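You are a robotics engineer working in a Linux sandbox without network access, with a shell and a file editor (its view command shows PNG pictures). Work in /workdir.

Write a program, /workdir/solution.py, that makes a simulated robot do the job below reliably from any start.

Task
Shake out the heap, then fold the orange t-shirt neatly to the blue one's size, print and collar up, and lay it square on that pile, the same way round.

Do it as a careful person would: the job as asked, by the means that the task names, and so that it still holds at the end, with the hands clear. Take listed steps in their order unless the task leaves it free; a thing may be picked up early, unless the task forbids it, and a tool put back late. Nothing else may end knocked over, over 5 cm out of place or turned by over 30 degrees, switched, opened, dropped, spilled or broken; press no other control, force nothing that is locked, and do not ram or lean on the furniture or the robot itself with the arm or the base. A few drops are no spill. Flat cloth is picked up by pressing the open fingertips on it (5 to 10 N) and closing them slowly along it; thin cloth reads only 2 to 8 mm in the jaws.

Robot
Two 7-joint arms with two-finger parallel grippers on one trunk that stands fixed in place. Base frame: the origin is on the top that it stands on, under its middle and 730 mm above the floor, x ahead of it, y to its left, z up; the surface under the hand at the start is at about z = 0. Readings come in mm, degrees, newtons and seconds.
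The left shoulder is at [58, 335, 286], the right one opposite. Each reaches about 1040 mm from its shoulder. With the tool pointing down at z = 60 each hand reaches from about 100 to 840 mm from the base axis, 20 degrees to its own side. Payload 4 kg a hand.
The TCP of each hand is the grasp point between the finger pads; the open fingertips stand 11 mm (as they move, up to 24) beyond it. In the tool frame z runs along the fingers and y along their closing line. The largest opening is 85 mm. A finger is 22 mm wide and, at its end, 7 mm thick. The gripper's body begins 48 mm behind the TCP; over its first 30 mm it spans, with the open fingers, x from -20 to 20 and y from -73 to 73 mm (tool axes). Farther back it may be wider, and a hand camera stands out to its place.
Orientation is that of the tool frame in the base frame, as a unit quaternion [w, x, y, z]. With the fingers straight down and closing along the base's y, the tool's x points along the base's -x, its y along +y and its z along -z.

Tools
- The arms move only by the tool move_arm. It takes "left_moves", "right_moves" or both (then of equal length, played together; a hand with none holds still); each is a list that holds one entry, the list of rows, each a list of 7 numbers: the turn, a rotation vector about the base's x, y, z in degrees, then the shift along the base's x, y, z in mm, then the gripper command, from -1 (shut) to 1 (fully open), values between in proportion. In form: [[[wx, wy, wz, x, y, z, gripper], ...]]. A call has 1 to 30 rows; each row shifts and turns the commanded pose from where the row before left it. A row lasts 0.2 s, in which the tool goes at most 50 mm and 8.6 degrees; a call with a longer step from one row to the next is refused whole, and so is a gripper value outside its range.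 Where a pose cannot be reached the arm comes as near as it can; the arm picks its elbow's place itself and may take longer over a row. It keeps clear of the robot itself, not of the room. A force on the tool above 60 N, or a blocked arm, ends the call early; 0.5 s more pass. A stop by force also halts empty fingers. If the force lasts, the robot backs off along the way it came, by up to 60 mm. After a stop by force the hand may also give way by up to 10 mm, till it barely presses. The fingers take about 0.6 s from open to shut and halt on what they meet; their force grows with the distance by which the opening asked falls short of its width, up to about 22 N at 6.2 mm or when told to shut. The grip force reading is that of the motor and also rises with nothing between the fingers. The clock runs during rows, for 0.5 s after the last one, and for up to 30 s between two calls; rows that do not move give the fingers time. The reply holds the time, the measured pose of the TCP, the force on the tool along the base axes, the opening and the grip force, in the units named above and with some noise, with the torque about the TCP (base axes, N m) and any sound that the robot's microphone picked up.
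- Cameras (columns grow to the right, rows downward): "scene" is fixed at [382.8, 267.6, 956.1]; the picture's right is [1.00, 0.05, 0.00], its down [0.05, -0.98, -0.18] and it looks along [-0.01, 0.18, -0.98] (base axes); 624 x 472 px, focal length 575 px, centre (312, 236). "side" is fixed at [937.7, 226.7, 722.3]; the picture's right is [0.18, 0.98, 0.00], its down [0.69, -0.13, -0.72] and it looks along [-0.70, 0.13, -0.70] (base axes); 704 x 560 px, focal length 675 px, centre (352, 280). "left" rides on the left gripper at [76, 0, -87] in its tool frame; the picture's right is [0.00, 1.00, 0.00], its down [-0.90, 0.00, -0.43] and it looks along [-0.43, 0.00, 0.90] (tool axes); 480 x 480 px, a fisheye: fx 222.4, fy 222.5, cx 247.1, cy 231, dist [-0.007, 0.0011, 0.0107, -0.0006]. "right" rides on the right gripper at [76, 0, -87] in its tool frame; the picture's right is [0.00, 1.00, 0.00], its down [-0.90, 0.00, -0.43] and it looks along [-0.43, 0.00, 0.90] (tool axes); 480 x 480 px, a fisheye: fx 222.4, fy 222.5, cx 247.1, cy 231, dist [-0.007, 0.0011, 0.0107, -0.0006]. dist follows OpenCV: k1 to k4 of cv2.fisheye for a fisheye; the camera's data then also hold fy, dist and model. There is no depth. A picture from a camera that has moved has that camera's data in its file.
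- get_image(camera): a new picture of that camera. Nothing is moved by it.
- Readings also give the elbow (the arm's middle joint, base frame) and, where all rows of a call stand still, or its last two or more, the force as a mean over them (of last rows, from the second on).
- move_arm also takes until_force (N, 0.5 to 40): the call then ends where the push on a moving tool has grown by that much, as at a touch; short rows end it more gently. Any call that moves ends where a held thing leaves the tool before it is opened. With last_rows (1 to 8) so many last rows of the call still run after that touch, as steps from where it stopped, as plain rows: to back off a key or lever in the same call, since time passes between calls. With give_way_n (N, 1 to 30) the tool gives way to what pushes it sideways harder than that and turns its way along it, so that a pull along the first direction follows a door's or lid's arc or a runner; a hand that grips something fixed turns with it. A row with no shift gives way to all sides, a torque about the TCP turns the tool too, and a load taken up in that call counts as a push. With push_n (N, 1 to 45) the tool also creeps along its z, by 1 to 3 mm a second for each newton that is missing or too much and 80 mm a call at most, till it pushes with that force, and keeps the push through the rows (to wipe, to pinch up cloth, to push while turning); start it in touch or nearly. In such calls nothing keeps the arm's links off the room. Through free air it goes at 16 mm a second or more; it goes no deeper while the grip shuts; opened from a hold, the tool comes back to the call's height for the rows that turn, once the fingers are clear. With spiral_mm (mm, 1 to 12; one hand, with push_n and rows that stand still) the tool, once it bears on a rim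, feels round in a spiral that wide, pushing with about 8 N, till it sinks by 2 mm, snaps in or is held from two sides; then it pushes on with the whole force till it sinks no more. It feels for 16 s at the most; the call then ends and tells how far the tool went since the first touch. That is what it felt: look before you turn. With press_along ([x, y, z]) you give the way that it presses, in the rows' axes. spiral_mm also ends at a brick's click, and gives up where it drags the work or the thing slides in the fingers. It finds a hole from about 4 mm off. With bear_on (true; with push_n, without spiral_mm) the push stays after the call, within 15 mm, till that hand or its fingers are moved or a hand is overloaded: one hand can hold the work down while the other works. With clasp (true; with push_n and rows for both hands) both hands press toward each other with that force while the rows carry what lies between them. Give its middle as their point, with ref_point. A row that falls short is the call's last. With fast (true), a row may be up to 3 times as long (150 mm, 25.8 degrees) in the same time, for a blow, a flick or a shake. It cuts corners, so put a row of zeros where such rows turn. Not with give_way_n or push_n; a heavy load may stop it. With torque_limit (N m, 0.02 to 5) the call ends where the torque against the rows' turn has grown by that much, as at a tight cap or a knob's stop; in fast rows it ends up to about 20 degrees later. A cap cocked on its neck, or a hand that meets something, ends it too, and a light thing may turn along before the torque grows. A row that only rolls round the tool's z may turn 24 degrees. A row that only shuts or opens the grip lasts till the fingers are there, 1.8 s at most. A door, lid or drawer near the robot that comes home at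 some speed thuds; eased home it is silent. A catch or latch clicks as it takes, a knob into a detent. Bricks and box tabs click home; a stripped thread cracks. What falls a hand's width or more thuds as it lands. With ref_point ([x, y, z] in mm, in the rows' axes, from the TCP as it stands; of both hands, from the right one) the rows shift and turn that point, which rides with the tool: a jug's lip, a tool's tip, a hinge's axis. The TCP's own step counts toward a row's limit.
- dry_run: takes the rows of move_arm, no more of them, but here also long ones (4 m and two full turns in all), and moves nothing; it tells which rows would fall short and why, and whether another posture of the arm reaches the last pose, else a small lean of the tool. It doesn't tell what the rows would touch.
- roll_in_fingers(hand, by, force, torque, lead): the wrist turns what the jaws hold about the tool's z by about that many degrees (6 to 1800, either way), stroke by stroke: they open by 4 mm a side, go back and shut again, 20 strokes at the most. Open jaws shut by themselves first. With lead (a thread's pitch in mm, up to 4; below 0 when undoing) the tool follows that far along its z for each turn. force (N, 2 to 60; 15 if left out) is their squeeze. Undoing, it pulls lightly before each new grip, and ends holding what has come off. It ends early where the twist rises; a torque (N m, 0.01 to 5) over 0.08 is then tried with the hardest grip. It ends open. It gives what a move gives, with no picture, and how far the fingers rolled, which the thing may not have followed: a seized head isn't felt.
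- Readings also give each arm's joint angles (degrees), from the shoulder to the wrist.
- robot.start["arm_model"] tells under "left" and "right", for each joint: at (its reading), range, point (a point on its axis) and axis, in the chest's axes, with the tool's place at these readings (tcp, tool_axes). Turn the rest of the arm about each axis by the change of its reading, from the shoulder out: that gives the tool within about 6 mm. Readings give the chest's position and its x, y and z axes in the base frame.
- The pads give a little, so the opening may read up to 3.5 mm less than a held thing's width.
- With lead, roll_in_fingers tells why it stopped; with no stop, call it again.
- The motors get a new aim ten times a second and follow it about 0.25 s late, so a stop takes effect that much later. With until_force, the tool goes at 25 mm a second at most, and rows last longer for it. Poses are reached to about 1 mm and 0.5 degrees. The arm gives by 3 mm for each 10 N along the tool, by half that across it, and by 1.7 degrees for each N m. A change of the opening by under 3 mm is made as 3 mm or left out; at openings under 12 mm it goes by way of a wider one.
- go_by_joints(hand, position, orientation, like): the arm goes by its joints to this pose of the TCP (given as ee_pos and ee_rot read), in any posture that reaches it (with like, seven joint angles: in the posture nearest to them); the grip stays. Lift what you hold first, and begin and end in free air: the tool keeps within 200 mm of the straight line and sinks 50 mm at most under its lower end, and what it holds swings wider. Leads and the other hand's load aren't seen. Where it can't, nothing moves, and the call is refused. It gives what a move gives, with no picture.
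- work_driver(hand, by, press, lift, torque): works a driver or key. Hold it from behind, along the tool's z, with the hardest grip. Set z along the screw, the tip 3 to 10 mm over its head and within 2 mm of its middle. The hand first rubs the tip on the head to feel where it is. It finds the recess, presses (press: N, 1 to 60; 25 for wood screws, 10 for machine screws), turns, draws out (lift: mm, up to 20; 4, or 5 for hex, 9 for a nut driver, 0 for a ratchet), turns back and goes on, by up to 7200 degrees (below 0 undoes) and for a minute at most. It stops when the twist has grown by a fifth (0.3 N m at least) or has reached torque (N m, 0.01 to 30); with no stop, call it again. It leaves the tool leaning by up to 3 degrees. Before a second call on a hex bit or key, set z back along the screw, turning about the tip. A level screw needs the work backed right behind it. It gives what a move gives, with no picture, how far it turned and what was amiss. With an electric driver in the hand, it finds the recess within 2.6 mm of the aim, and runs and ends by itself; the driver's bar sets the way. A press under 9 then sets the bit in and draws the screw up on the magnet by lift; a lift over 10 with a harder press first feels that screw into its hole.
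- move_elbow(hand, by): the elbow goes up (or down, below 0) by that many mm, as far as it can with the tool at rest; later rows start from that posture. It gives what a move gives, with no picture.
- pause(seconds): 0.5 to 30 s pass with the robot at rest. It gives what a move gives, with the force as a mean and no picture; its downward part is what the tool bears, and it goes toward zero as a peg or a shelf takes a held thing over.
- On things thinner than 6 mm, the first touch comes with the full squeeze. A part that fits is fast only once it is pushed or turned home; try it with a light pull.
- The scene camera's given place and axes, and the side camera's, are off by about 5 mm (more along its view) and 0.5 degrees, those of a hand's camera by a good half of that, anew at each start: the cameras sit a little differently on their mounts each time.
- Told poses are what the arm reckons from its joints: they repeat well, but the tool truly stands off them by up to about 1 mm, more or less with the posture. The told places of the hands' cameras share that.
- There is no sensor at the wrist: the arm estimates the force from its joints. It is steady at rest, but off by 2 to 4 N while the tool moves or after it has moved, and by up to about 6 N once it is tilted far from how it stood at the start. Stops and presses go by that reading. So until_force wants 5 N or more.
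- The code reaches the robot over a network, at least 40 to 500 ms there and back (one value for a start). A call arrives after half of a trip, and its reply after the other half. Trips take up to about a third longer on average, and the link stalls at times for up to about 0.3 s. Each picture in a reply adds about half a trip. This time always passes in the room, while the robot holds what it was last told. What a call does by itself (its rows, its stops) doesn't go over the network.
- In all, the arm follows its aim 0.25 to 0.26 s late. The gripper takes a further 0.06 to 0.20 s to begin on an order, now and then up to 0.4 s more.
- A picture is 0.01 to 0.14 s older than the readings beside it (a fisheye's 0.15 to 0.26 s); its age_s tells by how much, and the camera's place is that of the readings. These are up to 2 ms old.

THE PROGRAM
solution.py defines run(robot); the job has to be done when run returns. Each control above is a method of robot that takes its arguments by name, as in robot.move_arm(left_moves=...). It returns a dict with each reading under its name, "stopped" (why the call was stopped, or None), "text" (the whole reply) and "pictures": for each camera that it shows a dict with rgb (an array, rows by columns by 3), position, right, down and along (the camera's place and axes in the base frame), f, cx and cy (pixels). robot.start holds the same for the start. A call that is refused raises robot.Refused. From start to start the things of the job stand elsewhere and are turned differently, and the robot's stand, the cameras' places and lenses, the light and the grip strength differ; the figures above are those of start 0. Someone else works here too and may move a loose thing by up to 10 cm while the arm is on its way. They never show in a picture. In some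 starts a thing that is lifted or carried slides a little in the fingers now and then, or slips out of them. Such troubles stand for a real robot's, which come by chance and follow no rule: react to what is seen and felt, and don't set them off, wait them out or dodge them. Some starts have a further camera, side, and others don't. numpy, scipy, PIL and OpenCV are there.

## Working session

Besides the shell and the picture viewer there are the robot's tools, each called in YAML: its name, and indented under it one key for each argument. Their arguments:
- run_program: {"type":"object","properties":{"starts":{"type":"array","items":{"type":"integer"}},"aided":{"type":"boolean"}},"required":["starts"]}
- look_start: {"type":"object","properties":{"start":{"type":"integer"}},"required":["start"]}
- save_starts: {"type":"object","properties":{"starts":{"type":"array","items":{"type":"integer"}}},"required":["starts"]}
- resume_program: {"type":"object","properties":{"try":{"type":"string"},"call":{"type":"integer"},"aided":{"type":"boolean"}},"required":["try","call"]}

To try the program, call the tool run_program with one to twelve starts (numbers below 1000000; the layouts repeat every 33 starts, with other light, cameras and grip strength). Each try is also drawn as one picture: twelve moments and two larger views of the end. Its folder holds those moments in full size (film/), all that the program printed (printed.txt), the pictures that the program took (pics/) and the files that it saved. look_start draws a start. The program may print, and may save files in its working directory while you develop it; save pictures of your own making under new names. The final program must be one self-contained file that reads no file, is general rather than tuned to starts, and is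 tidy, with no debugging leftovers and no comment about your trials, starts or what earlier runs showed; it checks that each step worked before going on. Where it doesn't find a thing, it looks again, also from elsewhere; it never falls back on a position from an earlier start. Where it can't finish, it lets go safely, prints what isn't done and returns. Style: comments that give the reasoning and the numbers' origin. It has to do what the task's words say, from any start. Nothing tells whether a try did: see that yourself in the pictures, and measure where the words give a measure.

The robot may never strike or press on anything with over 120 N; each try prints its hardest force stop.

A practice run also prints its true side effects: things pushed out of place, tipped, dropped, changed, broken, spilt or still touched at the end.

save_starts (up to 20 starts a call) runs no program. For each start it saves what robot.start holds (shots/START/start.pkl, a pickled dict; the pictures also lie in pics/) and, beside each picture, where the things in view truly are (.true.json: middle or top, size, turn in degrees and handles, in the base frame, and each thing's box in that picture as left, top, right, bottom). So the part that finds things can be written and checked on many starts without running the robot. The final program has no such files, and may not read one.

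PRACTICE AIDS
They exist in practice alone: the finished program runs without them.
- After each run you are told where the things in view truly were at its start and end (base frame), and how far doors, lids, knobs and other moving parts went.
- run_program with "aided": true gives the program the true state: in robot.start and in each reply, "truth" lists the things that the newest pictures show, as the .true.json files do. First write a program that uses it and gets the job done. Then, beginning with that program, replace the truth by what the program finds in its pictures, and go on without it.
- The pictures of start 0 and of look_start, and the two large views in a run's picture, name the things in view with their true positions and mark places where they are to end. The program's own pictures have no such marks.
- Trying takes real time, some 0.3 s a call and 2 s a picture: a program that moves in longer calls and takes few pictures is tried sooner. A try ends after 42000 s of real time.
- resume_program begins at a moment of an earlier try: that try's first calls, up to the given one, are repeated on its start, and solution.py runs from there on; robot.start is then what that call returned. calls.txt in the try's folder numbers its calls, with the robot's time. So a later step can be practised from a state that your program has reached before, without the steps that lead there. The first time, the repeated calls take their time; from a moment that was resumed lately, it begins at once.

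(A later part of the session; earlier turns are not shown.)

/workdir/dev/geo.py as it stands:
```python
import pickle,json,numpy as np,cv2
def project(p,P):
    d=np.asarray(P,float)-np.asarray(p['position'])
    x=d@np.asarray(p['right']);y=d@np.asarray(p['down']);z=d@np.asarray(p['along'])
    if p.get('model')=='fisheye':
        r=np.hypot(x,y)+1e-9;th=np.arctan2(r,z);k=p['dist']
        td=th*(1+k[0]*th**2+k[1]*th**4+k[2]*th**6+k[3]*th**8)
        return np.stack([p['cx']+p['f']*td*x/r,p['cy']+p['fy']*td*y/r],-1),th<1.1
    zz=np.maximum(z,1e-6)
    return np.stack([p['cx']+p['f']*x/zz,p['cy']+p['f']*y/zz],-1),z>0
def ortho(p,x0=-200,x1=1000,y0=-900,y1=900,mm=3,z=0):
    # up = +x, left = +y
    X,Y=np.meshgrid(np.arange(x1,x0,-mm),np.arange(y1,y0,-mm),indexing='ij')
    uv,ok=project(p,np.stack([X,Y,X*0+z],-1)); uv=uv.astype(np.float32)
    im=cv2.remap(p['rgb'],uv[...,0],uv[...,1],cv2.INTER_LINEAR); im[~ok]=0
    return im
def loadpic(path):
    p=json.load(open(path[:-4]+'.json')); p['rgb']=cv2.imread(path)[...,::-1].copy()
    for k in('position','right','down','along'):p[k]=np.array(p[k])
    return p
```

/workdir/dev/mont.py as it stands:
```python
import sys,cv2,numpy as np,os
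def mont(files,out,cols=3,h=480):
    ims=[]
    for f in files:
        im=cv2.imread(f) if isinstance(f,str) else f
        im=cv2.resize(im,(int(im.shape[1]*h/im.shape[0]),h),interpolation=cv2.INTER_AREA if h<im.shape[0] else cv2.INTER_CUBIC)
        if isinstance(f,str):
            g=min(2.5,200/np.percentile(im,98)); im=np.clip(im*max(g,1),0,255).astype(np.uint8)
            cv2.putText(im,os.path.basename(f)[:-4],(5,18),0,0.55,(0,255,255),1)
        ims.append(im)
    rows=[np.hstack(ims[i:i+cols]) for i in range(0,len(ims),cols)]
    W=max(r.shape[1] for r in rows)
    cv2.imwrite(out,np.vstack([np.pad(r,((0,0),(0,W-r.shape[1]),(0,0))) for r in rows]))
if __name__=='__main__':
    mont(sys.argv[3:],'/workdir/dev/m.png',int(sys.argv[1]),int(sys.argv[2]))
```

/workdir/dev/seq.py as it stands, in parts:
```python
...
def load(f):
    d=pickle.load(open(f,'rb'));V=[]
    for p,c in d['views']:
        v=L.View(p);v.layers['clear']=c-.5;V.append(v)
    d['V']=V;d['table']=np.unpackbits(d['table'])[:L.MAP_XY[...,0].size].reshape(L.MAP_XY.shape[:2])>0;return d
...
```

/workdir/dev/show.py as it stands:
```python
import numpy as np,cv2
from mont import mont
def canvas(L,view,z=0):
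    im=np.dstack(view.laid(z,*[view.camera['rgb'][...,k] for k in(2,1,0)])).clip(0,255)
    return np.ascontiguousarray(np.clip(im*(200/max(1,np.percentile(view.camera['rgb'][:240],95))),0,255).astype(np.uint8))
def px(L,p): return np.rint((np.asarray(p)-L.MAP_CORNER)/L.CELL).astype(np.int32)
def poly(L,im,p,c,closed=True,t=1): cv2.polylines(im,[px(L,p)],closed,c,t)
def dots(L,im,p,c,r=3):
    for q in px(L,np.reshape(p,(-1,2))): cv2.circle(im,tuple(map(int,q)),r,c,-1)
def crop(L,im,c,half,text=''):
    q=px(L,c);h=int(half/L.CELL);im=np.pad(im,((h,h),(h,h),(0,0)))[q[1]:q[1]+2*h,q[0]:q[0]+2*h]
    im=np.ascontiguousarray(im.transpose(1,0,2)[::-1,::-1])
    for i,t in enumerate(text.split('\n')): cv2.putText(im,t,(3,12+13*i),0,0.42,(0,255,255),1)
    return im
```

```bash
cd /workdir && cat dev/pick.py dev/res.py dev/lg.sh dev/seq.py dev/flats.py dev/looks.py; ls runs/009_start15 runs/009_start15/pics | head -120 | tr '\n' ' '
```

```text
# pick.py run cols h half start:from:to ... : hand camera looks laid flat
import sys,glob,re
from seq import *
run,cols,h,half=sys.argv[1],*map(int,sys.argv[2:5]);ims=[]
for a in sys.argv[5:]:
    s,lo,hi=map(int,a.split(':'))
    row=[tile(f,half,10)[0] for f in sorted(glob.glob(f'../runs/{run}_start{s}/look_*.pkl')) if lo<=int(f[-7:-4])<=hi]
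    ims+=row+[i*0 for i in row[:1]]*(-len(row)%cols if len(row)>2 else 0)
mont(ims,'m.png',cols,h)
# res.py run cols h start... : top views of packets
import sys,glob
from seq import *
run,cols,h=sys.argv[1],*map(int,sys.argv[2:4]);ims=[]
for s in sys.argv[4:]:
    row=[];last=None
    for f in sorted(glob.glob(f'../runs/{run}_start{s}/look_*.pkl')):
        n=int(f[-7:-4])
        if f'box {n} ' not in open(f'../runs/{run}_start{s}/log.txt').read():continue
        T=pickle.load(open(f,'rb'))['T']
        if T and T['lies_open']>.45: continue
        row.append(tile(f,190,T['centre'][2]+5 if T else 40)[0])
    ims+=row+[i*0 for i in row[:1]]*(-len(row)%cols)
mont(ims,'m.png',cols,h)
# lg.sh run start from to
awk -v a=$3 -v b=$4 '/^[0-9]+ /{n=$1} n>=a&&n<=b' /workdir/runs/$1_start$2/log.txt | grep -v "${5:-#}\|stops so far\|^plan look\|^pile" | sed 's/ real [0-9]*//; s/ cpu.*//; s/the force on the tool//' | cut -c1-170
import sys,pickle,glob,numpy as np,lib as L
from show import *
def load(f):
    d=pickle.load(open(f,'rb'));V=[]
    for p,c in d['views']:
        v=L.View(p);v.layers['clear']=c-.5;V.append(v)
    d['V']=V;d['table']=np.unpackbits(d['table'])[:L.MAP_XY[...,0].size].reshape(L.MAP_XY.shape[:2])>0;return d
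def tile(f,half=320,z=5,k=0):
    d=load(f);T=d['T'];im=canvas(L,d['V'][k],z)
    if T:
        for p,c in zip(T['own_corners']+[T['neck']],[(255,0,0),(255,255,0),(0,255,0),(0,255,255),(255,255,255)]):dots(L,im,p[:2],c,3 if half>250 else 1)
        c=T['centre'][:2]
    else:
        m=L.agreed(d['V'],'orange',5,d['table']);c=L.MAP_XY[m].mean(0) if m.any() else L.MIDDLE
    return crop(L,im,c,half,f.split('start')[1].replace('/look_',':')[:-4]+' t%d'%d['t']+(' %.2f'%T['lies_open'] if T else '')),T
if __name__=='__main__':
    run,cols,h=sys.argv[1],int(sys.argv[2]),int(sys.argv[3]);ims=[]
    for s in sys.argv[4:]:
        row=[];last=None
        for f in sorted(glob.glob(f'../runs/{run}_start{s}/look_*.pkl'))[2:]:
            im,T=tile(f);q=np.array(T['own_corners']) if T else np.random.rand(1)*1e5
            if last is not None and np.abs(q-last).max()>12:row.append(im)
            last=q
        ims+=row+[im*0]*(-len(row)%cols)
    mont(ims,'m.png',cols,h)
# flats.py run cols h start... : looks from the first flat state on till the packet
import sys,glob,re
from seq import *
run,cols,h=sys.argv[1],*map(int,sys.argv[2:4]);ims=[]
for s in sys.argv[4:]:
    log=open(f'../runs/{run}_start{s}/log.txt').read()
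    m=re.search(r'cloth (\d+) overlap \S+ flat True',log)
    if not m: continue
    fs=[f for f in sorted(glob.glob(f'../runs/{run}_start{s}/look_*.pkl'))]
    k=[int(f[-7:-4]) for f in fs].index(int(m[1]))
    row=[tile(f,300)[0] for f in fs[k-1:k-1+cols//2]]
    ims+=row+[row[0]*0]*(-len(row)%(cols//2))
mont(ims,'m.png',cols,h)
import sys,glob,pickle
from geo import *
from mont import mont
# looks.py run tag cam cols [x0 x1 y0 y1 mm]
def view(f,cam,box=(100,800,-500,200,1.75)):
    pics,T=pickle.load(open(f,'rb'))[:2]; x0,x1,y0,y1,mm=box
    p=pics.get(cam) or list(pics.values())[0]
    im=ortho(p,x0,x1,y0,y1,mm,z=5)[...,::-1]
    im=np.clip(im*(220/np.percentile(im,97)),0,255).astype(np.uint8)
    for n,P in zip(['H1','H2','S1','S2','N'],T['own_corners']+[T['neck']]):
        q=(int((y1-P[1])/mm),int((x1-P[0])/mm)); cv2.circle(im,q,2,(255,255,0),-1); cv2.putText(im,n,(q[0]+3,q[1]),0,0.4,(255,255,0),1)
    cv2.putText(im,f.split('/')[-2]+f.split('/')[-1][4:-4],(5,15),0,0.5,(0,255,255),1)
    return im
if __name__=='__main__':
    fs=sorted(glob.glob(f'/workdir/runs/{sys.argv[1]}*/look_{sys.argv[2]}.pkl'))
    box=[float(x) for x in sys.argv[5:]] or (100,800,-500,200,1.75)
    ims=[view(f,sys.argv[3],box) for f in fs]
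    mont(ims,'/workdir/dev/m.png',int(sys.argv[4]),ims[0].shape[0])
runs/009_start15: calls.txt film film.png log.txt look_002.pkl look_005.pkl look_008.pkl look_016.pkl look_028.pkl look_042.pkl look_054.pkl look_063.pkl look_071.pkl look_078.pkl look_089.pkl look_092.pkl look_100.pkl look_103.pkl look_121.pkl look_139.pkl look_142.pkl look_148.pkl look_151.pkl look_169.pkl pics printed.txt solution.py  runs/009_start15/pics: 000_left.json 000_left.png 000_right.json 000_right.png 000_scene.json 000_scene.png 000_side.json 000_side.png 001_left.json 001_left.png 002_right.json 002_right.png 005_left.json 005_left.png 006_right.json 006_right.png 008_left.json 008_left.png 009_right.json 009_right.png 021_left.json 021_left.png 037_left.json 037_left.png 039_right.json 039_right.png 057_left.json 057_left.png 058_right.json 058_right.png 073_left.json 073_left.png 074_right.json 074_right.png 084_left.json 084_left.png 085_right.json 085_right.png 093_left.json 093_left.png 094_right.json 094_right.png 102_left.json 102_left.png 103_right.json 103_right.png 111_side.json 111_side.png 112_scene.json 112_scene.png 114_left.json 114_left.png 115_right.json 115_right.png 117_left.json 117_left.png 118_right.json 118_right.png 127_left.json 127_left.png 128_right.json 128_right.png 130_left.json 130_left.png 131_right.json 131_right.png 137_side.json 137_side.png 138_scene.json 138_scene.png 140_side.json 140_side.png 141_scene.json 141_scene.png 143_side.json 143_side.png 144_scene.json 144_scene.png 146_side.json 146_side.png 147_scene.json 147_scene.png 149_left.json 149_left.png 150_right.json 150_right.png 155_side.json 155_side.png 156_scene.json 156_scene.png 
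```

```bash
cd /workdir/dev && export OMP_NUM_THREADS=1 && python res.py 009 8 230 0 15 20 && cat sn.py
```

```text
# sn.py run cols h half last start...  : last side/scene snapshots, cropped round the shirt
import os,sys,glob,re,cv2,numpy as np
from geo import *
from mont import mont
run,cols,h,half,last=sys.argv[1],*map(int,sys.argv[2:6]);ims=[]
for s in sys.argv[6:]:
    fs=sorted(glob.glob(f'../runs/{run}_start{s}/pics/*_{os.environ.get("C","side")}.png'))[-last:]
    for f in fs:
        im=cv2.imread(f);x=cv2.GaussianBlur(im,(0,0),1.5).astype(float)+3;r=np.log(x[...,2]/x[...,1]);w=np.log(x[...,2]/x[...,0])
        m=cv2.morphologyEx(((r>.5)&(w>1.)).astype(np.uint8),cv2.MORPH_OPEN,np.ones((7,7)));n,l,st,c=cv2.connectedComponentsWithStats(m)
        c=c[1+st[1:,4].argmax()].astype(int) if n>1 else (300,200)
        im=np.clip(im*min(2.5,max(1,210/np.percentile(im,97))),0,255).astype(np.uint8)
        im=np.pad(im,((half,half),(half,half),(0,0)))[c[1]:c[1]+2*half,c[0]:c[0]+2*half].copy();cv2.putText(im,s+':'+f.split('/')[-1][:3],(3,14),0,.45,(0,255,255));ims.append(im)
mont(ims,'m.png',cols,h)
```

View /workdir/dev/m.png

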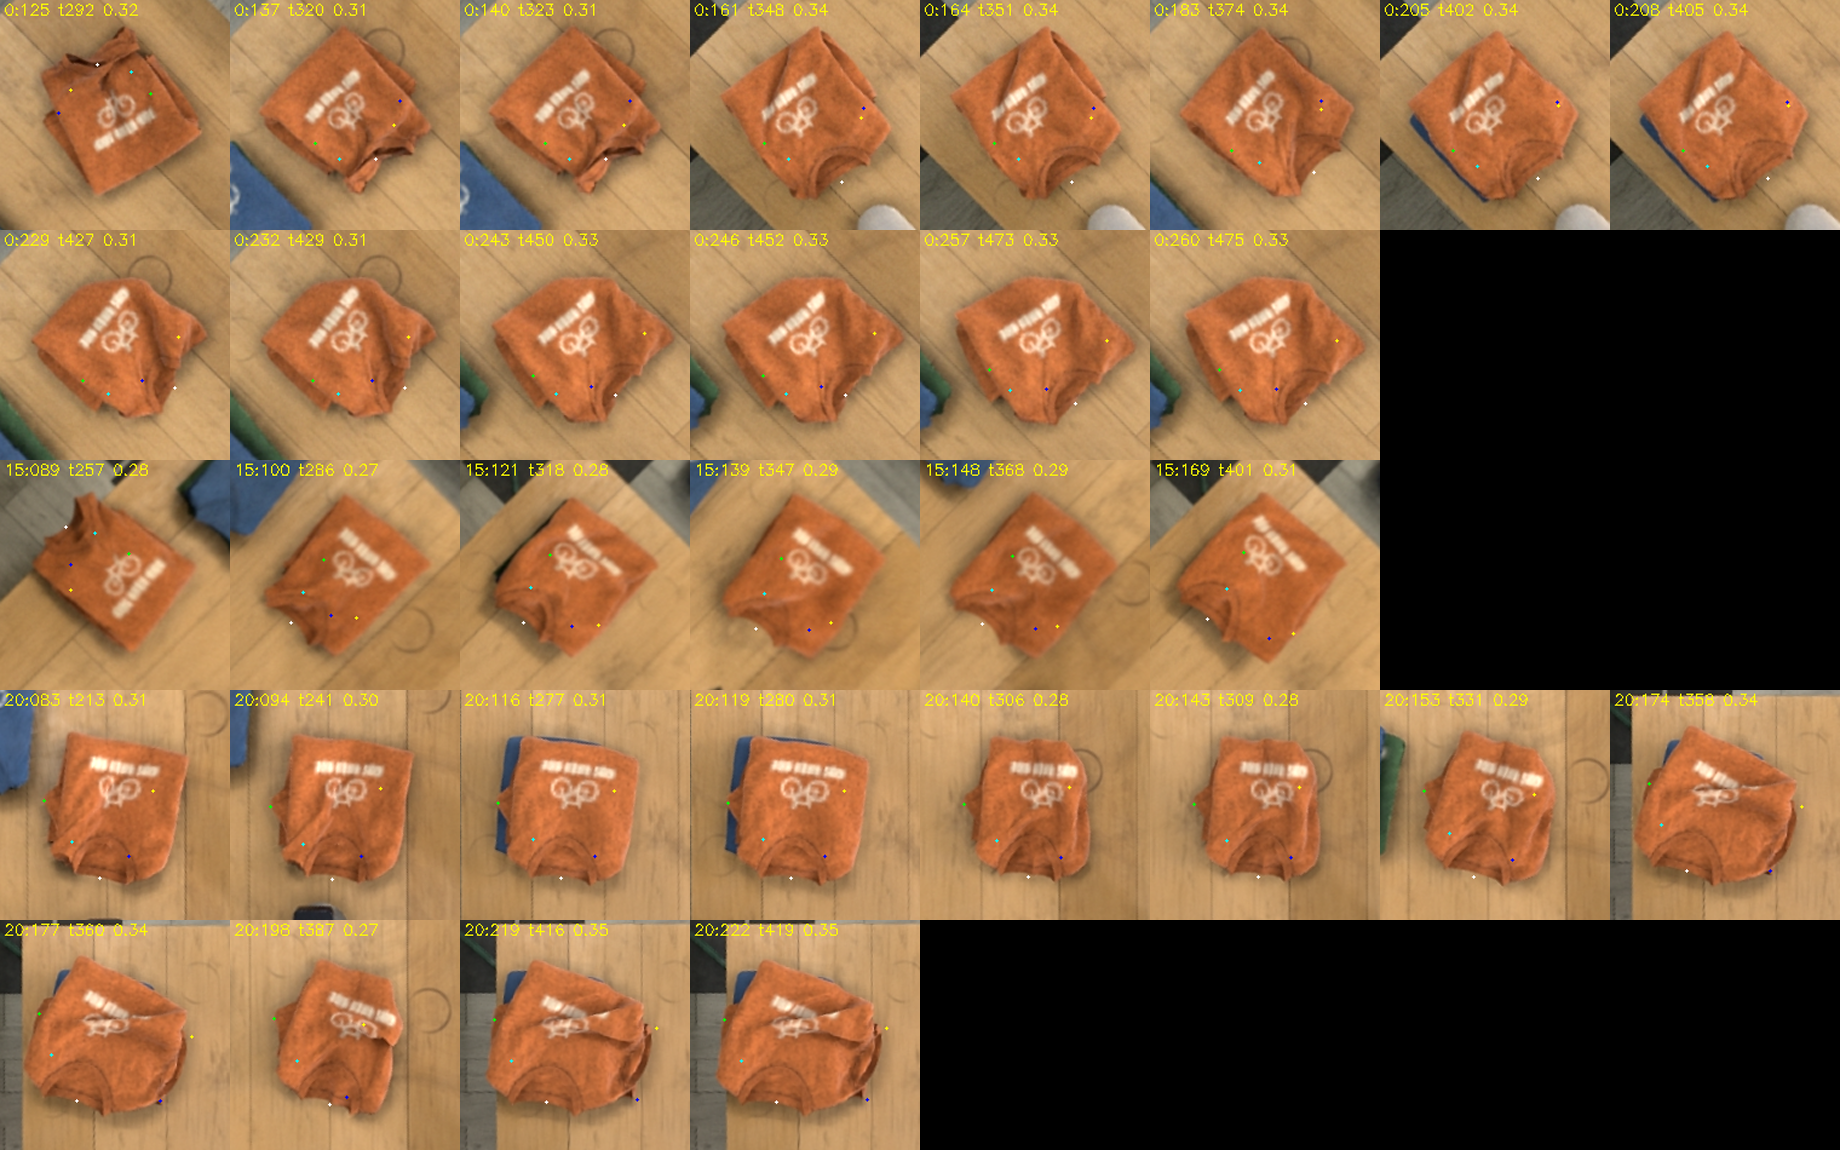

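```bash
cd /workdir/dev && export OMP_NUM_THREADS=1 && python - <<'E'
import pickle,glob
for s in (0,15,20):
    last=None
    for f in sorted(glob.glob(f'../runs/009_start{s}/look_*.pkl')):
        d=pickle.load(open(f,'rb'));B=d['B'];T=d['T']
        if B and T and T['lies_open']<.5:
            print(s,f[-7:-4],int(d['t']),[round(x) for x in B['centre']],B['yaw'],{k:v for k,v in T.items() if k not in('own_corners','neck','name','box','corners')})
E
python sn.py 009 7 260 130 14 15
```

```text
0 002 0 [277, 468, 31] 133.0 {'centre': [509.0, 285.0, 32.0], 'top_z': 112.0, 'lies_open': 0.2}
0 005 5 [277, 468, 31] 133.0 {'centre': [509.0, 285.0, 32.0], 'top_z': 112.0, 'lies_open': 0.2}
0 008 9 [277, 468, 31] 133.0 {'centre': [509.0, 285.0, 32.0], 'top_z': 112.0, 'lies_open': 0.2}
0 016 33 [277, 468, 31] 133.0 {'centre': [420.0, 238.0, 18.0], 'top_z': 54.0, 'lies_open': 0.4}
0 026 58 [277, 468, 31] 133.0 {'centre': [398.0, 164.0, 12.0], 'top_z': 43.0, 'lies_open': 0.4}
0 125 292 [277, 468, 31] 133.0 {'centre': [506.0, 198.0, 13.0], 'top_z': 41.0, 'lies_open': 0.32}
0 130 298 [277, 468, 31] 133.0 {'centre': [506.0, 198.0, 13.0], 'top_z': 41.0, 'lies_open': 0.32}
0 137 320 [277, 468, 31] 133.0 {'centre': [458.0, 290.0, 12.0], 'top_z': 42.0, 'lies_open': 0.31}
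0 140 323 [277, 468, 31] 133.0 {'centre': [458.0, 290.0, 12.0], 'top_z': 42.0, 'lies_open': 0.31}
0 143 325 [277, 468, 31] 133.0 {'centre': [458.0, 290.0, 12.0], 'top_z': 42.0, 'lies_open': 0.31}
0 161 348 [277, 468, 31] 133.0 {'centre': [282.0, 476.0, 54.0], 'top_z': 80.0, 'lies_open': 0.34}
0 164 351 [277, 468, 31] 133.0 {'centre': [282.0, 476.0, 54.0], 'top_z': 80.0, 'lies_open': 0.34}
0 183 374 [267, 484, 31] 132.0 {'centre': [472.0, 268.0, 13.0], 'top_z': 47.0, 'lies_open': 0.34}
0 187 379 [267, 484, 31] 132.0 {'centre': [472.0, 268.0, 13.0], 'top_z': 47.0, 'lies_open': 0.34}
0 205 402 [244, 505, 31] 134.0 {'centre': [278.0, 491.0, 48.0], 'top_z': 85.0, 'lies_open': 0.34}
0 208 405 [244, 505, 31] 134.0 {'centre': [278.0, 491.0, 48.0], 'top_z': 85.0, 'lies_open': 0.34}
0 229 427 [231, 522, 31] 132.0 {'centre': [451.0, 285.0, 16.0], 'top_z': 40.0, 'lies_open': 0.31}
0 232 429 [231, 522, 31] 132.0 {'centre': [451.0, 285.0, 16.0], 'top_z': 40.0, 'lies_open': 0.31}
0 236 434 [231, 522, 31] 132.0 {'centre': [451.0, 285.0, 16.0], 'top_z': 40.0, 'lies_open': 0.31}
0 243 450 [231, 522, 31] 132.0 {'centre': [323.0, 235.0, 14.0], 'top_z': 37.0, 'lies_open': 0.33}
0 246 452 [231, 522, 31] 132.0 {'centre': [323.0, 235.0, 14.0], 'top_z': 37.0, 'lies_open': 0.33}
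0 250 458 [231, 522, 31] 132.0 {'centre': [323.0, 235.0, 14.0], 'top_z': 37.0, 'lies_open': 0.33}
0 257 473 [231, 522, 31] 132.0 {'centre': [322.0, 239.0, 14.0], 'top_z': 37.0, 'lies_open': 0.33}
0 260 475 [231, 522, 31] 132.0 {'centre': [322.0, 239.0, 14.0], 'top_z': 37.0, 'lies_open': 0.33}
0 264 479 [231, 522, 31] 132.0 {'centre': [322.0, 239.0, 14.0], 'top_z': 37.0, 'lies_open': 0.33}
15 002 0 [579, -203, 31] 50.0 {'centre': [370.0, -421.0, 32.0], 'top_z': 112.0, 'lies_open': 0.2}
15 005 6 [579, -203, 31] 50.0 {'centre': [370.0, -421.0, 32.0], 'top_z': 112.0, 'lies_open': 0.2}
15 008 11 [579, -203, 31] 50.0 {'centre': [370.0, -421.0, 32.0], 'top_z': 112.0, 'lies_open': 0.2}
15 016 38 [579, -203, 31] 50.0 {'centre': [335.0, -190.0, 13.0], 'top_z': 41.0, 'lies_open': 0.42}
15 089 257 [580, -203, 31] 50.0 {'centre': [442.0, 31.0, 15.0], 'top_z': 41.0, 'lies_open': 0.28}
15 092 262 [580, -203, 31] 50.0 {'centre': [442.0, 31.0, 15.0], 'top_z': 41.0, 'lies_open': 0.28}
15 100 286 [580, -203, 31] 50.0 {'centre': [395.0, -377.0, 14.0], 'top_z': 38.0, 'lies_open': 0.27}
15 103 290 [580, -203, 31] 50.0 {'centre': [395.0, -377.0, 14.0], 'top_z': 38.0, 'lies_open': 0.27}
15 121 318 [580, -203, 31] 50.0 {'centre': [583.0, -210.0, 56.0], 'top_z': 84.0, 'lies_open': 0.28}
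15 139 347 [580, -203, 31] 50.0 {'centre': [395.0, -439.0, 14.0], 'top_z': 50.0, 'lies_open': 0.29}
15 142 351 [580, -203, 31] 50.0 {'centre': [395.0, -439.0, 14.0], 'top_z': 50.0, 'lies_open': 0.29}
15 148 368 [580, -203, 31] 50.0 {'centre': [318.0, -324.0, 13.0], 'top_z': 40.0, 'lies_open': 0.29}
15 151 372 [580, -203, 31] 50.0 {'centre': [318.0, -324.0, 13.0], 'top_z': 40.0, 'lies_open': 0.29}
15 169 401 [580, -203, 31] 50.0 {'centre': [586.0, -212.0, 54.0], 'top_z': 79.0, 'lies_open': 0.31}
20 002 0 [379, 193, 31] 83.0 {'centre': [435.0, -88.0, 32.0], 'top_z': 112.0, 'lies_open': 0.2}
20 006 8 [379, 193, 31] 83.0 {'centre': [435.0, -88.0, 32.0], 'top_z': 112.0, 'lies_open': 0.2}
20 010 13 [379, 193, 31] 83.0 {'centre': [435.0, -88.0, 32.0], 'top_z': 112.0, 'lies_open': 0.2}
20 018 38 [379, 193, 31] 83.0 {'centre': [479.0, 30.0, 14.0], 'top_z': 49.0, 'lies_open': 0.39}
20 083 213 [380, 193, 31] 82.0 {'centre': [254.0, -27.0, 14.0], 'top_z': 41.0, 'lies_open': 0.31}
20 087 222 [380, 193, 31] 82.0 {'centre': [254.0, -27.0, 14.0], 'top_z': 41.0, 'lies_open': 0.31}
20 094 241 [380, 193, 31] 82.0 {'centre': [219.0, -41.0, 13.0], 'top_z': 41.0, 'lies_open': 0.3}
20 098 253 [380, 193, 31] 82.0 {'centre': [219.0, -41.0, 13.0], 'top_z': 41.0, 'lies_open': 0.3}
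20 116 277 [391, 216, 31] 85.0 {'centre': [390.0, 180.0, 48.0], 'top_z': 74.0, 'lies_open': 0.31}
20 119 280 [391, 216, 31] 85.0 {'centre': [390.0, 180.0, 48.0], 'top_z': 74.0, 'lies_open': 0.31}
20 140 306 [402, 247, 31] 80.0 {'centre': [357.0, -104.0, 17.0], 'top_z': 57.0, 'lies_open': 0.28}
20 143 309 [402, 247, 31] 80.0 {'centre': [357.0, -104.0, 17.0], 'top_z': 57.0, 'lies_open': 0.28}
20 146 312 [402, 247, 31] 80.0 {'centre': [357.0, -104.0, 17.0], 'top_z': 57.0, 'lies_open': 0.28}
20 153 331 [402, 247, 31] 80.0 {'centre': [372.0, -24.0, 15.0], 'top_z': 55.0, 'lies_open': 0.29}
20 156 334 [402, 247, 31] 80.0 {'centre': [372.0, -24.0, 15.0], 'top_z': 55.0, 'lies_open': 0.29}
20 174 358 [402, 247, 31] 80.0 {'centre': [410.0, 223.0, 47.0], 'top_z': 79.0, 'lies_open': 0.34}
20 177 360 [402, 247, 31] 80.0 {'centre': [410.0, 223.0, 47.0], 'top_z': 79.0, 'lies_open': 0.34}
20 198 387 [401, 285, 31] 84.0 {'centre': [371.0, -39.0, 16.0], 'top_z': 54.0, 'lies_open': 0.27}
20 201 390 [401, 285, 31] 84.0 {'centre': [371.0, -39.0, 16.0], 'top_z': 54.0, 'lies_open': 0.27}
20 219 416 [401, 285, 31] 84.0 {'centre': [408.0, 250.0, 44.0], 'top_z': 75.0, 'lies_open': 0.35}
20 222 419 [401, 285, 31] 84.0 {'centre': [408.0, 250.0, 44.0], 'top_z': 75.0, 'lies_open': 0.35}
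```

View /workdir/dev/m.png

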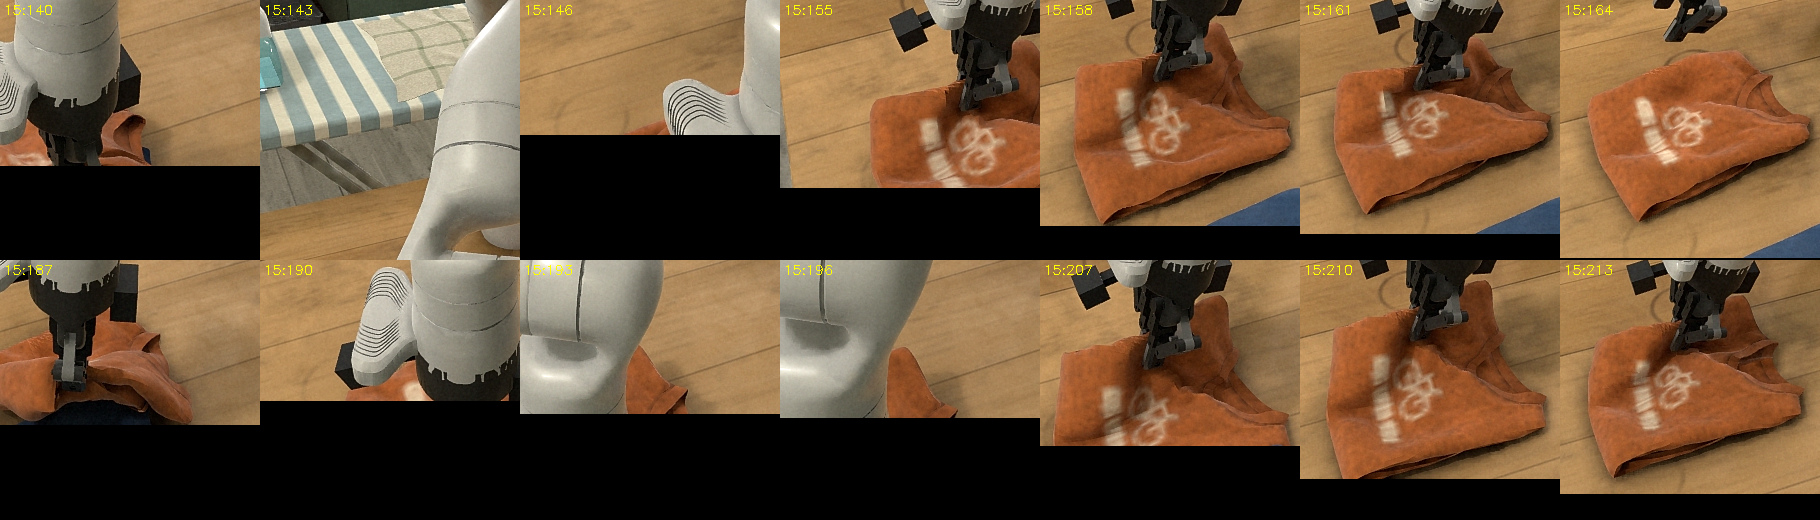

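```bash
cd /workdir/dev && export OMP_NUM_THREADS=1 && python seq.py 009 10 190 0 1 2 5
```

```text
(no output)
```

View /workdir/dev/m.png

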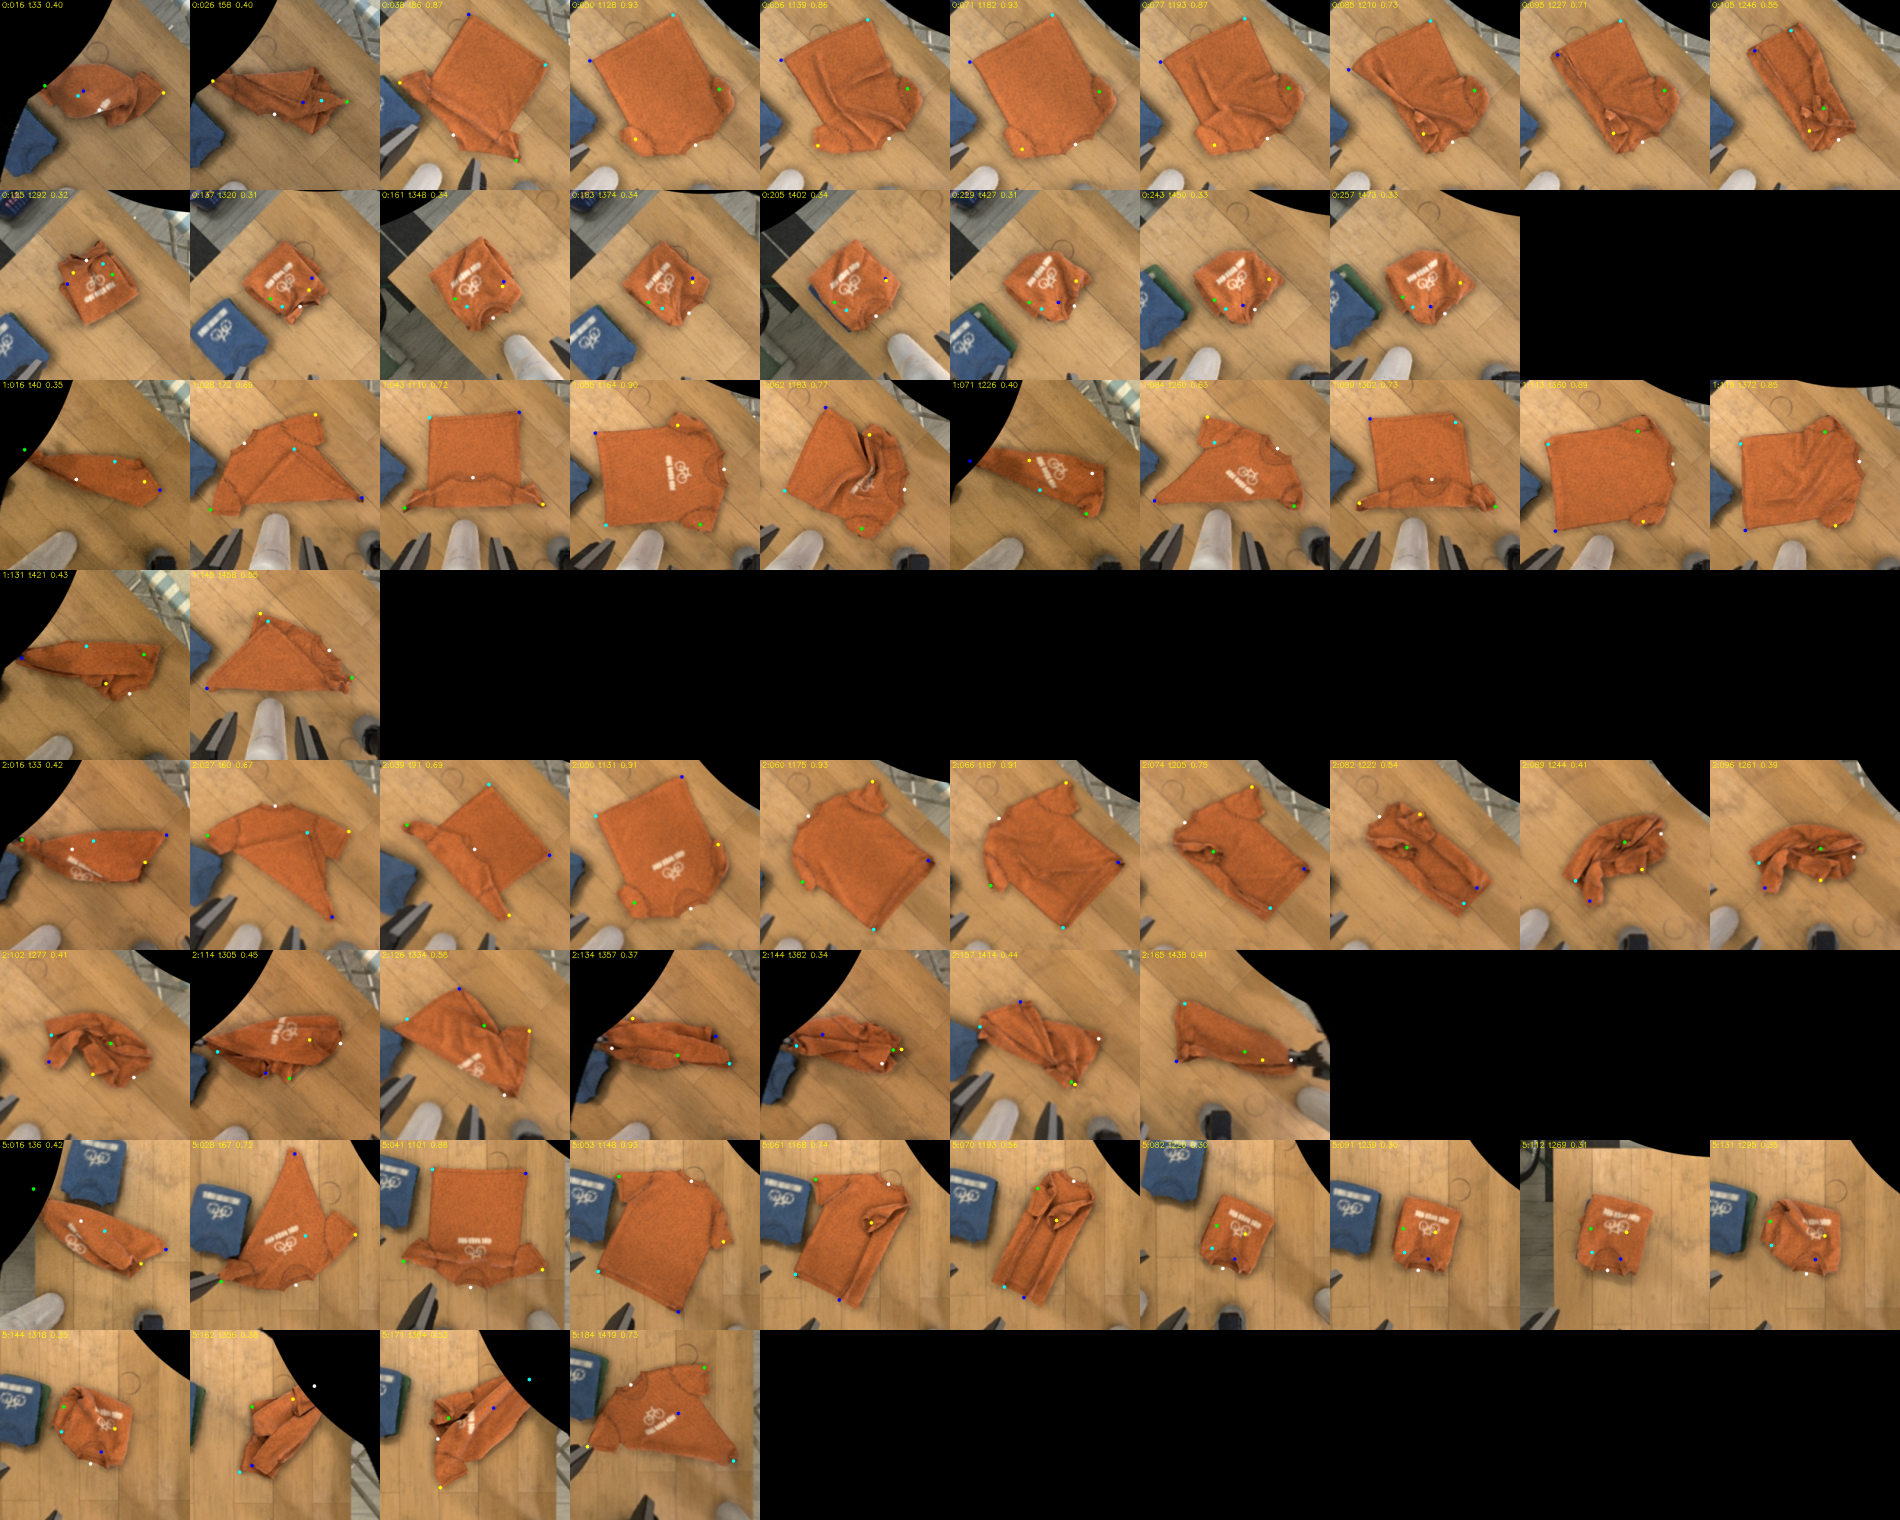

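```bash
cd /workdir/dev && export OMP_NUM_THREADS=1 && python seq.py 009 12 160 6 7 9 12 15 20
```

```text
(no output)
```

View /workdir/dev/m.png

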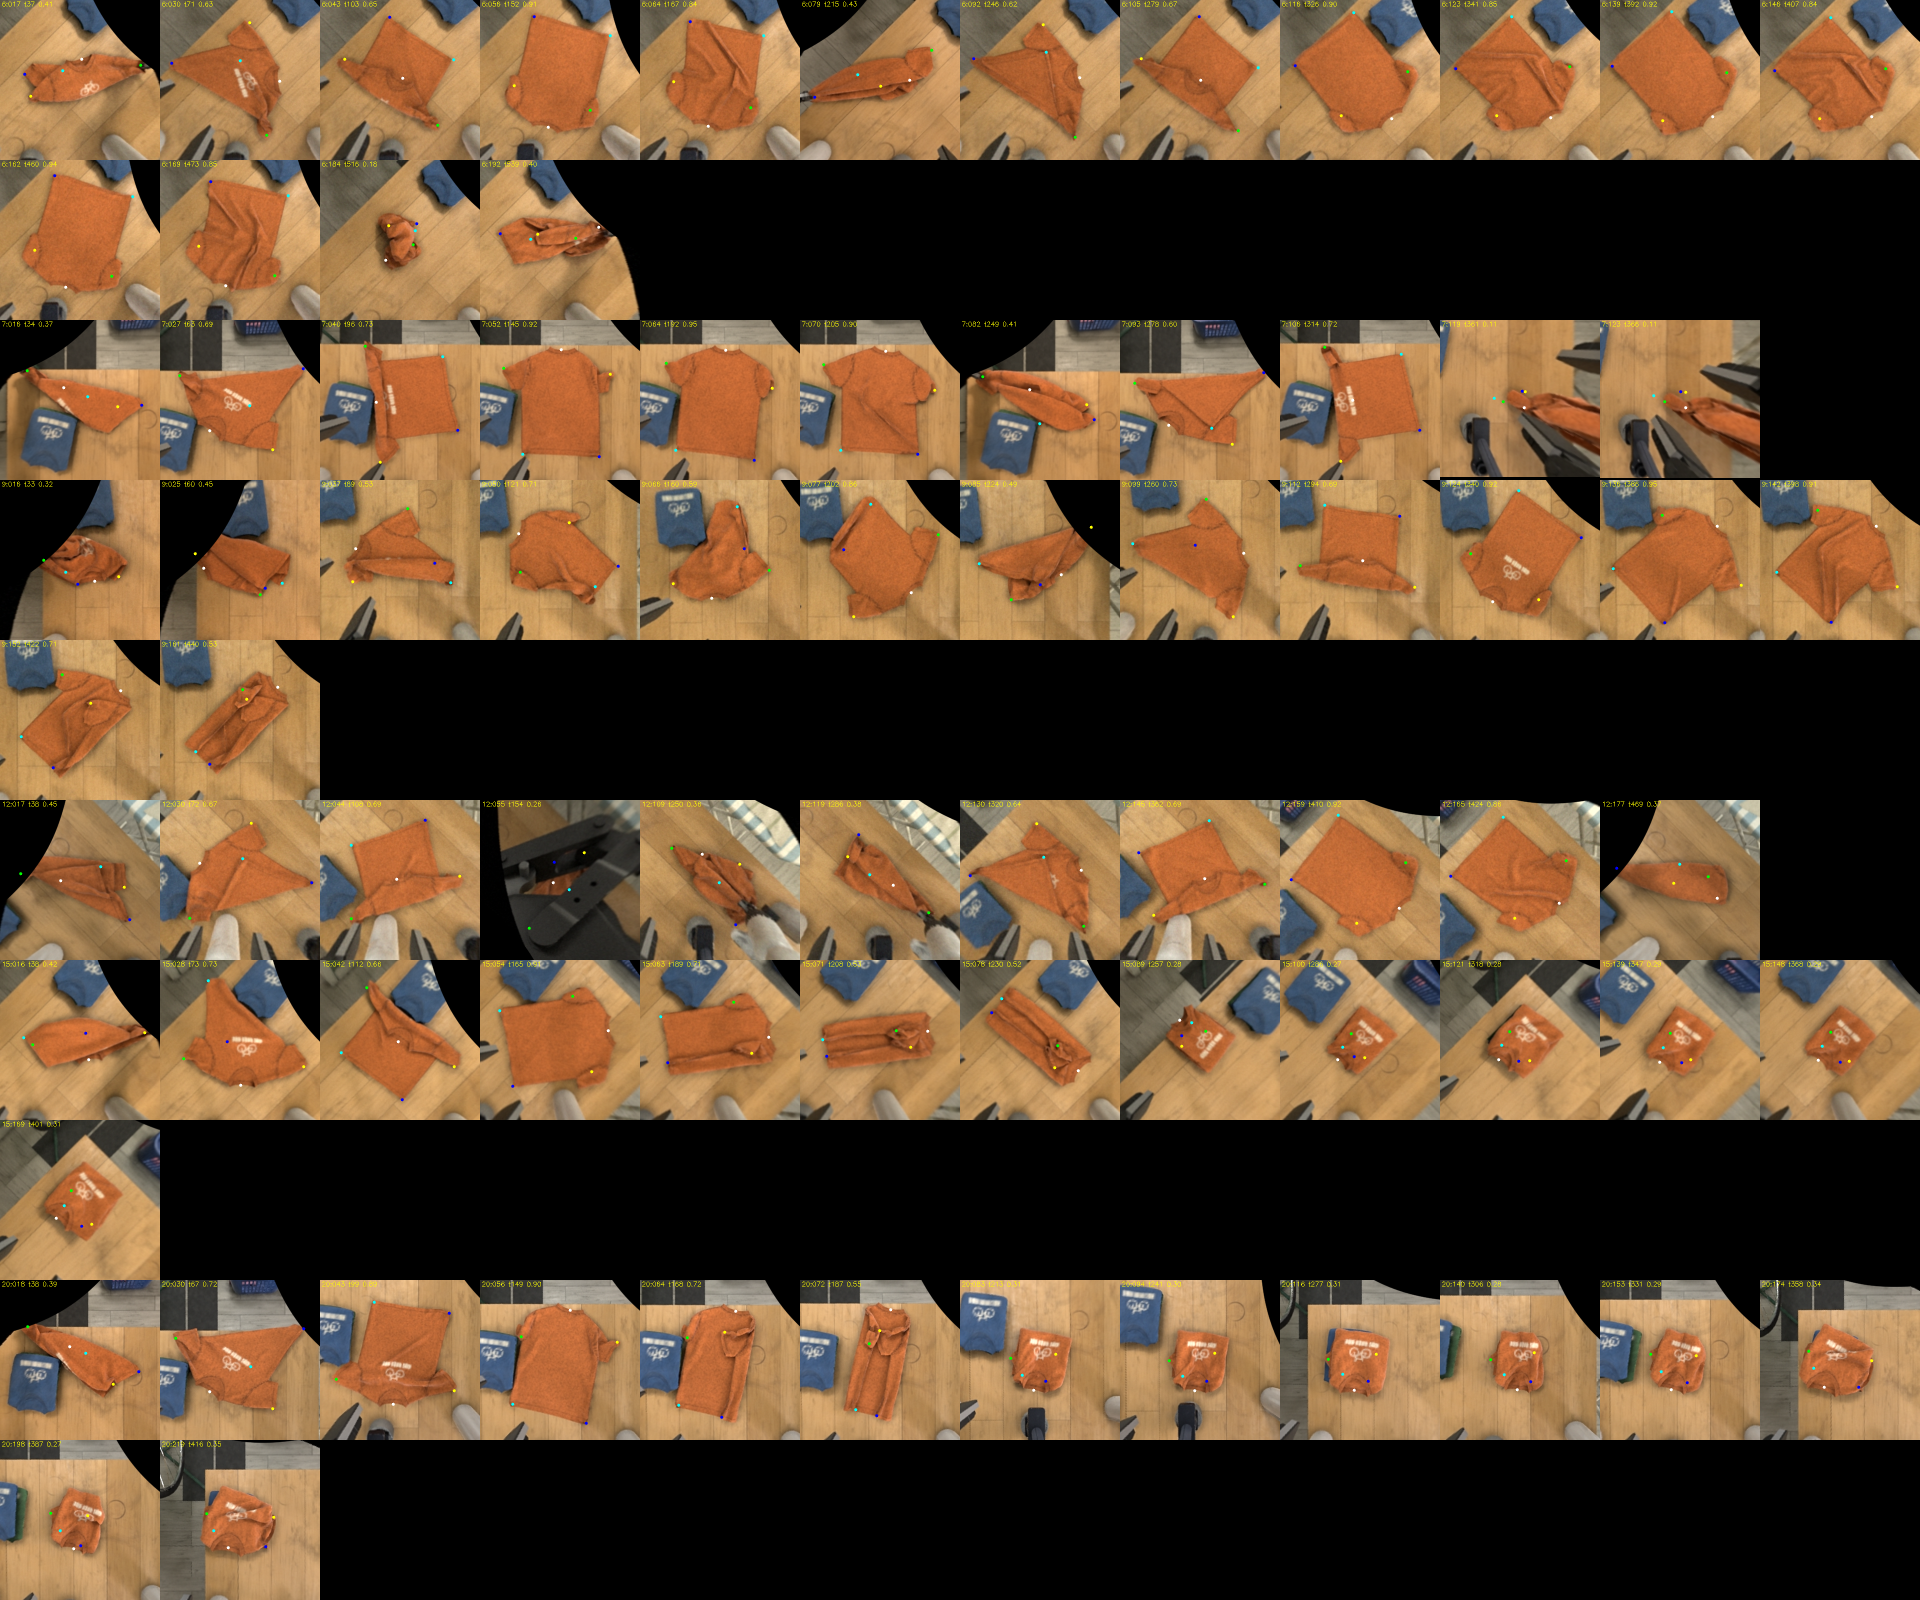

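```bash
cd /workdir; for s in 1 2 5 6 7 9 12 28 30; do echo == $s; awk '/^[0-9]+ /{n=$1} /^SETBACK|^RESULT|Traceback|refused|^END/{print n, substr($0,1,130)}' runs/009_start$s/log.txt | head -12; done
```

```text
== 1
60 SETBACK the arms have no room for the next step
117 SETBACK the shirt no longer lies flat
121 SETBACK the arms have no room for the next step
149 END t 474.2 {'name': 'orange t-shirt', 'centre': [463.0, 307.0, 280.0], 'corners': [[457.0, 128.0, 399.0], [480.0, 130.0, 391.0], 
== 2
100 SETBACK the arms have no room for the last fold
124 SETBACK the arms have no room for the next step
155 SETBACK the arms have no room for the next step
172 END t 460.8 {'name': 'orange t-shirt', 'centre': [360.0, 209.0, 16.0], 'corners': [[334.0, 14.0, 9.0], [411.0, 21.0, 2.0], [422.0,
== 5
110 RESULT misfit 18 off [8,2] turn 0 [207,231] out 6 full 0.94
129 SETBACK the shirt is not folded neatly
142 SETBACK the shirt is not folded neatly
148 SETBACK the arms have no room for the next step
192 END t 444.2 {'name': 'orange t-shirt', 'centre': [488.0, -33.0, 9.0], 'corners': [[254.0, -140.0, 2.0], [513.0, -300.0, 2.0], [750
== 6
62 SETBACK the shirt no longer lies flat
66 SETBACK the arms have no room for the next step
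121 SETBACK the shirt no longer lies flat
144 SETBACK the shirt no longer lies flat
167 SETBACK the shirt no longer lies flat
171 SETBACK the arms have no room for the next step
178 SETBACK a move ended early (out of reach)
200 END t 561.4 {'name': 'orange t-shirt', 'centre': [371.0, -170.0, 15.0], 'corners': [[332.0, 6.0, 16.0], [367.0, -438.0, 22.0], [40
== 7
68 SETBACK the shirt no longer lies flat
72 SETBACK the arms have no room for the next step
114 SETBACK a move ended early (out of reach)
117     ! refused it found no way there; nothing moved
121     ! refused it found no way there; nothing moved
124     ! refused it found no way there; nothing moved
127     ! refused it found no way there; nothing moved
130     ! refused it found no way there; nothing moved
133     ! refused it found no way there; nothing moved
136 END t 381.0 {'name': 'orange t-shirt', 'centre': [111.0, -195.0, 202.0], 'corners': [[31.0, -233.0, 111.0], [139.0, -284.0, 140.0]
== 9
163 END t 447.0 {'name': 'orange t-shirt', 'centre': [386.0, -11.0, 8.0], 'corners': [[165.0, 76.0, 2.0], [453.0, -206.0, 9.0], [577.0
== 12
49 SETBACK a move ended early (out of reach)
56 SETBACK a move ended early (out of reach)
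62 SETBACK a move ended early (out of reach)
64     ! refused it found no way there; nothing moved
67 SETBACK a move ended early (out of reach)
69     ! refused it found no way there; nothing moved
72 SETBACK a move ended early (out of reach)
75 SETBACK something stands in the hands' way
80 SETBACK something stands in the hands' way
88 SETBACK a move ended early (out of reach)
94 SETBACK something stands in the hands' way
163 SETBACK the shirt no longer lies flat
== 28
57 SETBACK the shirt no longer lies flat
81 SETBACK the shirt no longer lies flat
104 SETBACK the shirt no longer lies flat
128 SETBACK the shirt no longer lies flat
150 SETBACK the shirt no longer lies flat
172 SETBACK the shirt no longer lies flat
229 END t 610.4 {'name': 'orange t-shirt', 'centre': [303.0, 116.0, 12.0], 'corners': [[118.0, 63.0, 2.0], [475.0, 37.0, 4.0], [504.0,
== 30
68 SETBACK the shirt no longer lies flat
90 SETBACK the shirt no longer lies flat
111 SETBACK the shirt no longer lies flat
135 SETBACK the shirt no longer lies flat
158 SETBACK the shirt no longer lies flat
185 SETBACK the shirt no longer lies flat
199 END t 615.1 {'name': 'orange t-shirt', 'centre': [378.0, 117.0, 7.0], 'corners': [[144.0, 69.0, 22.0], [400.0, -134.0, 32.0], [613
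```

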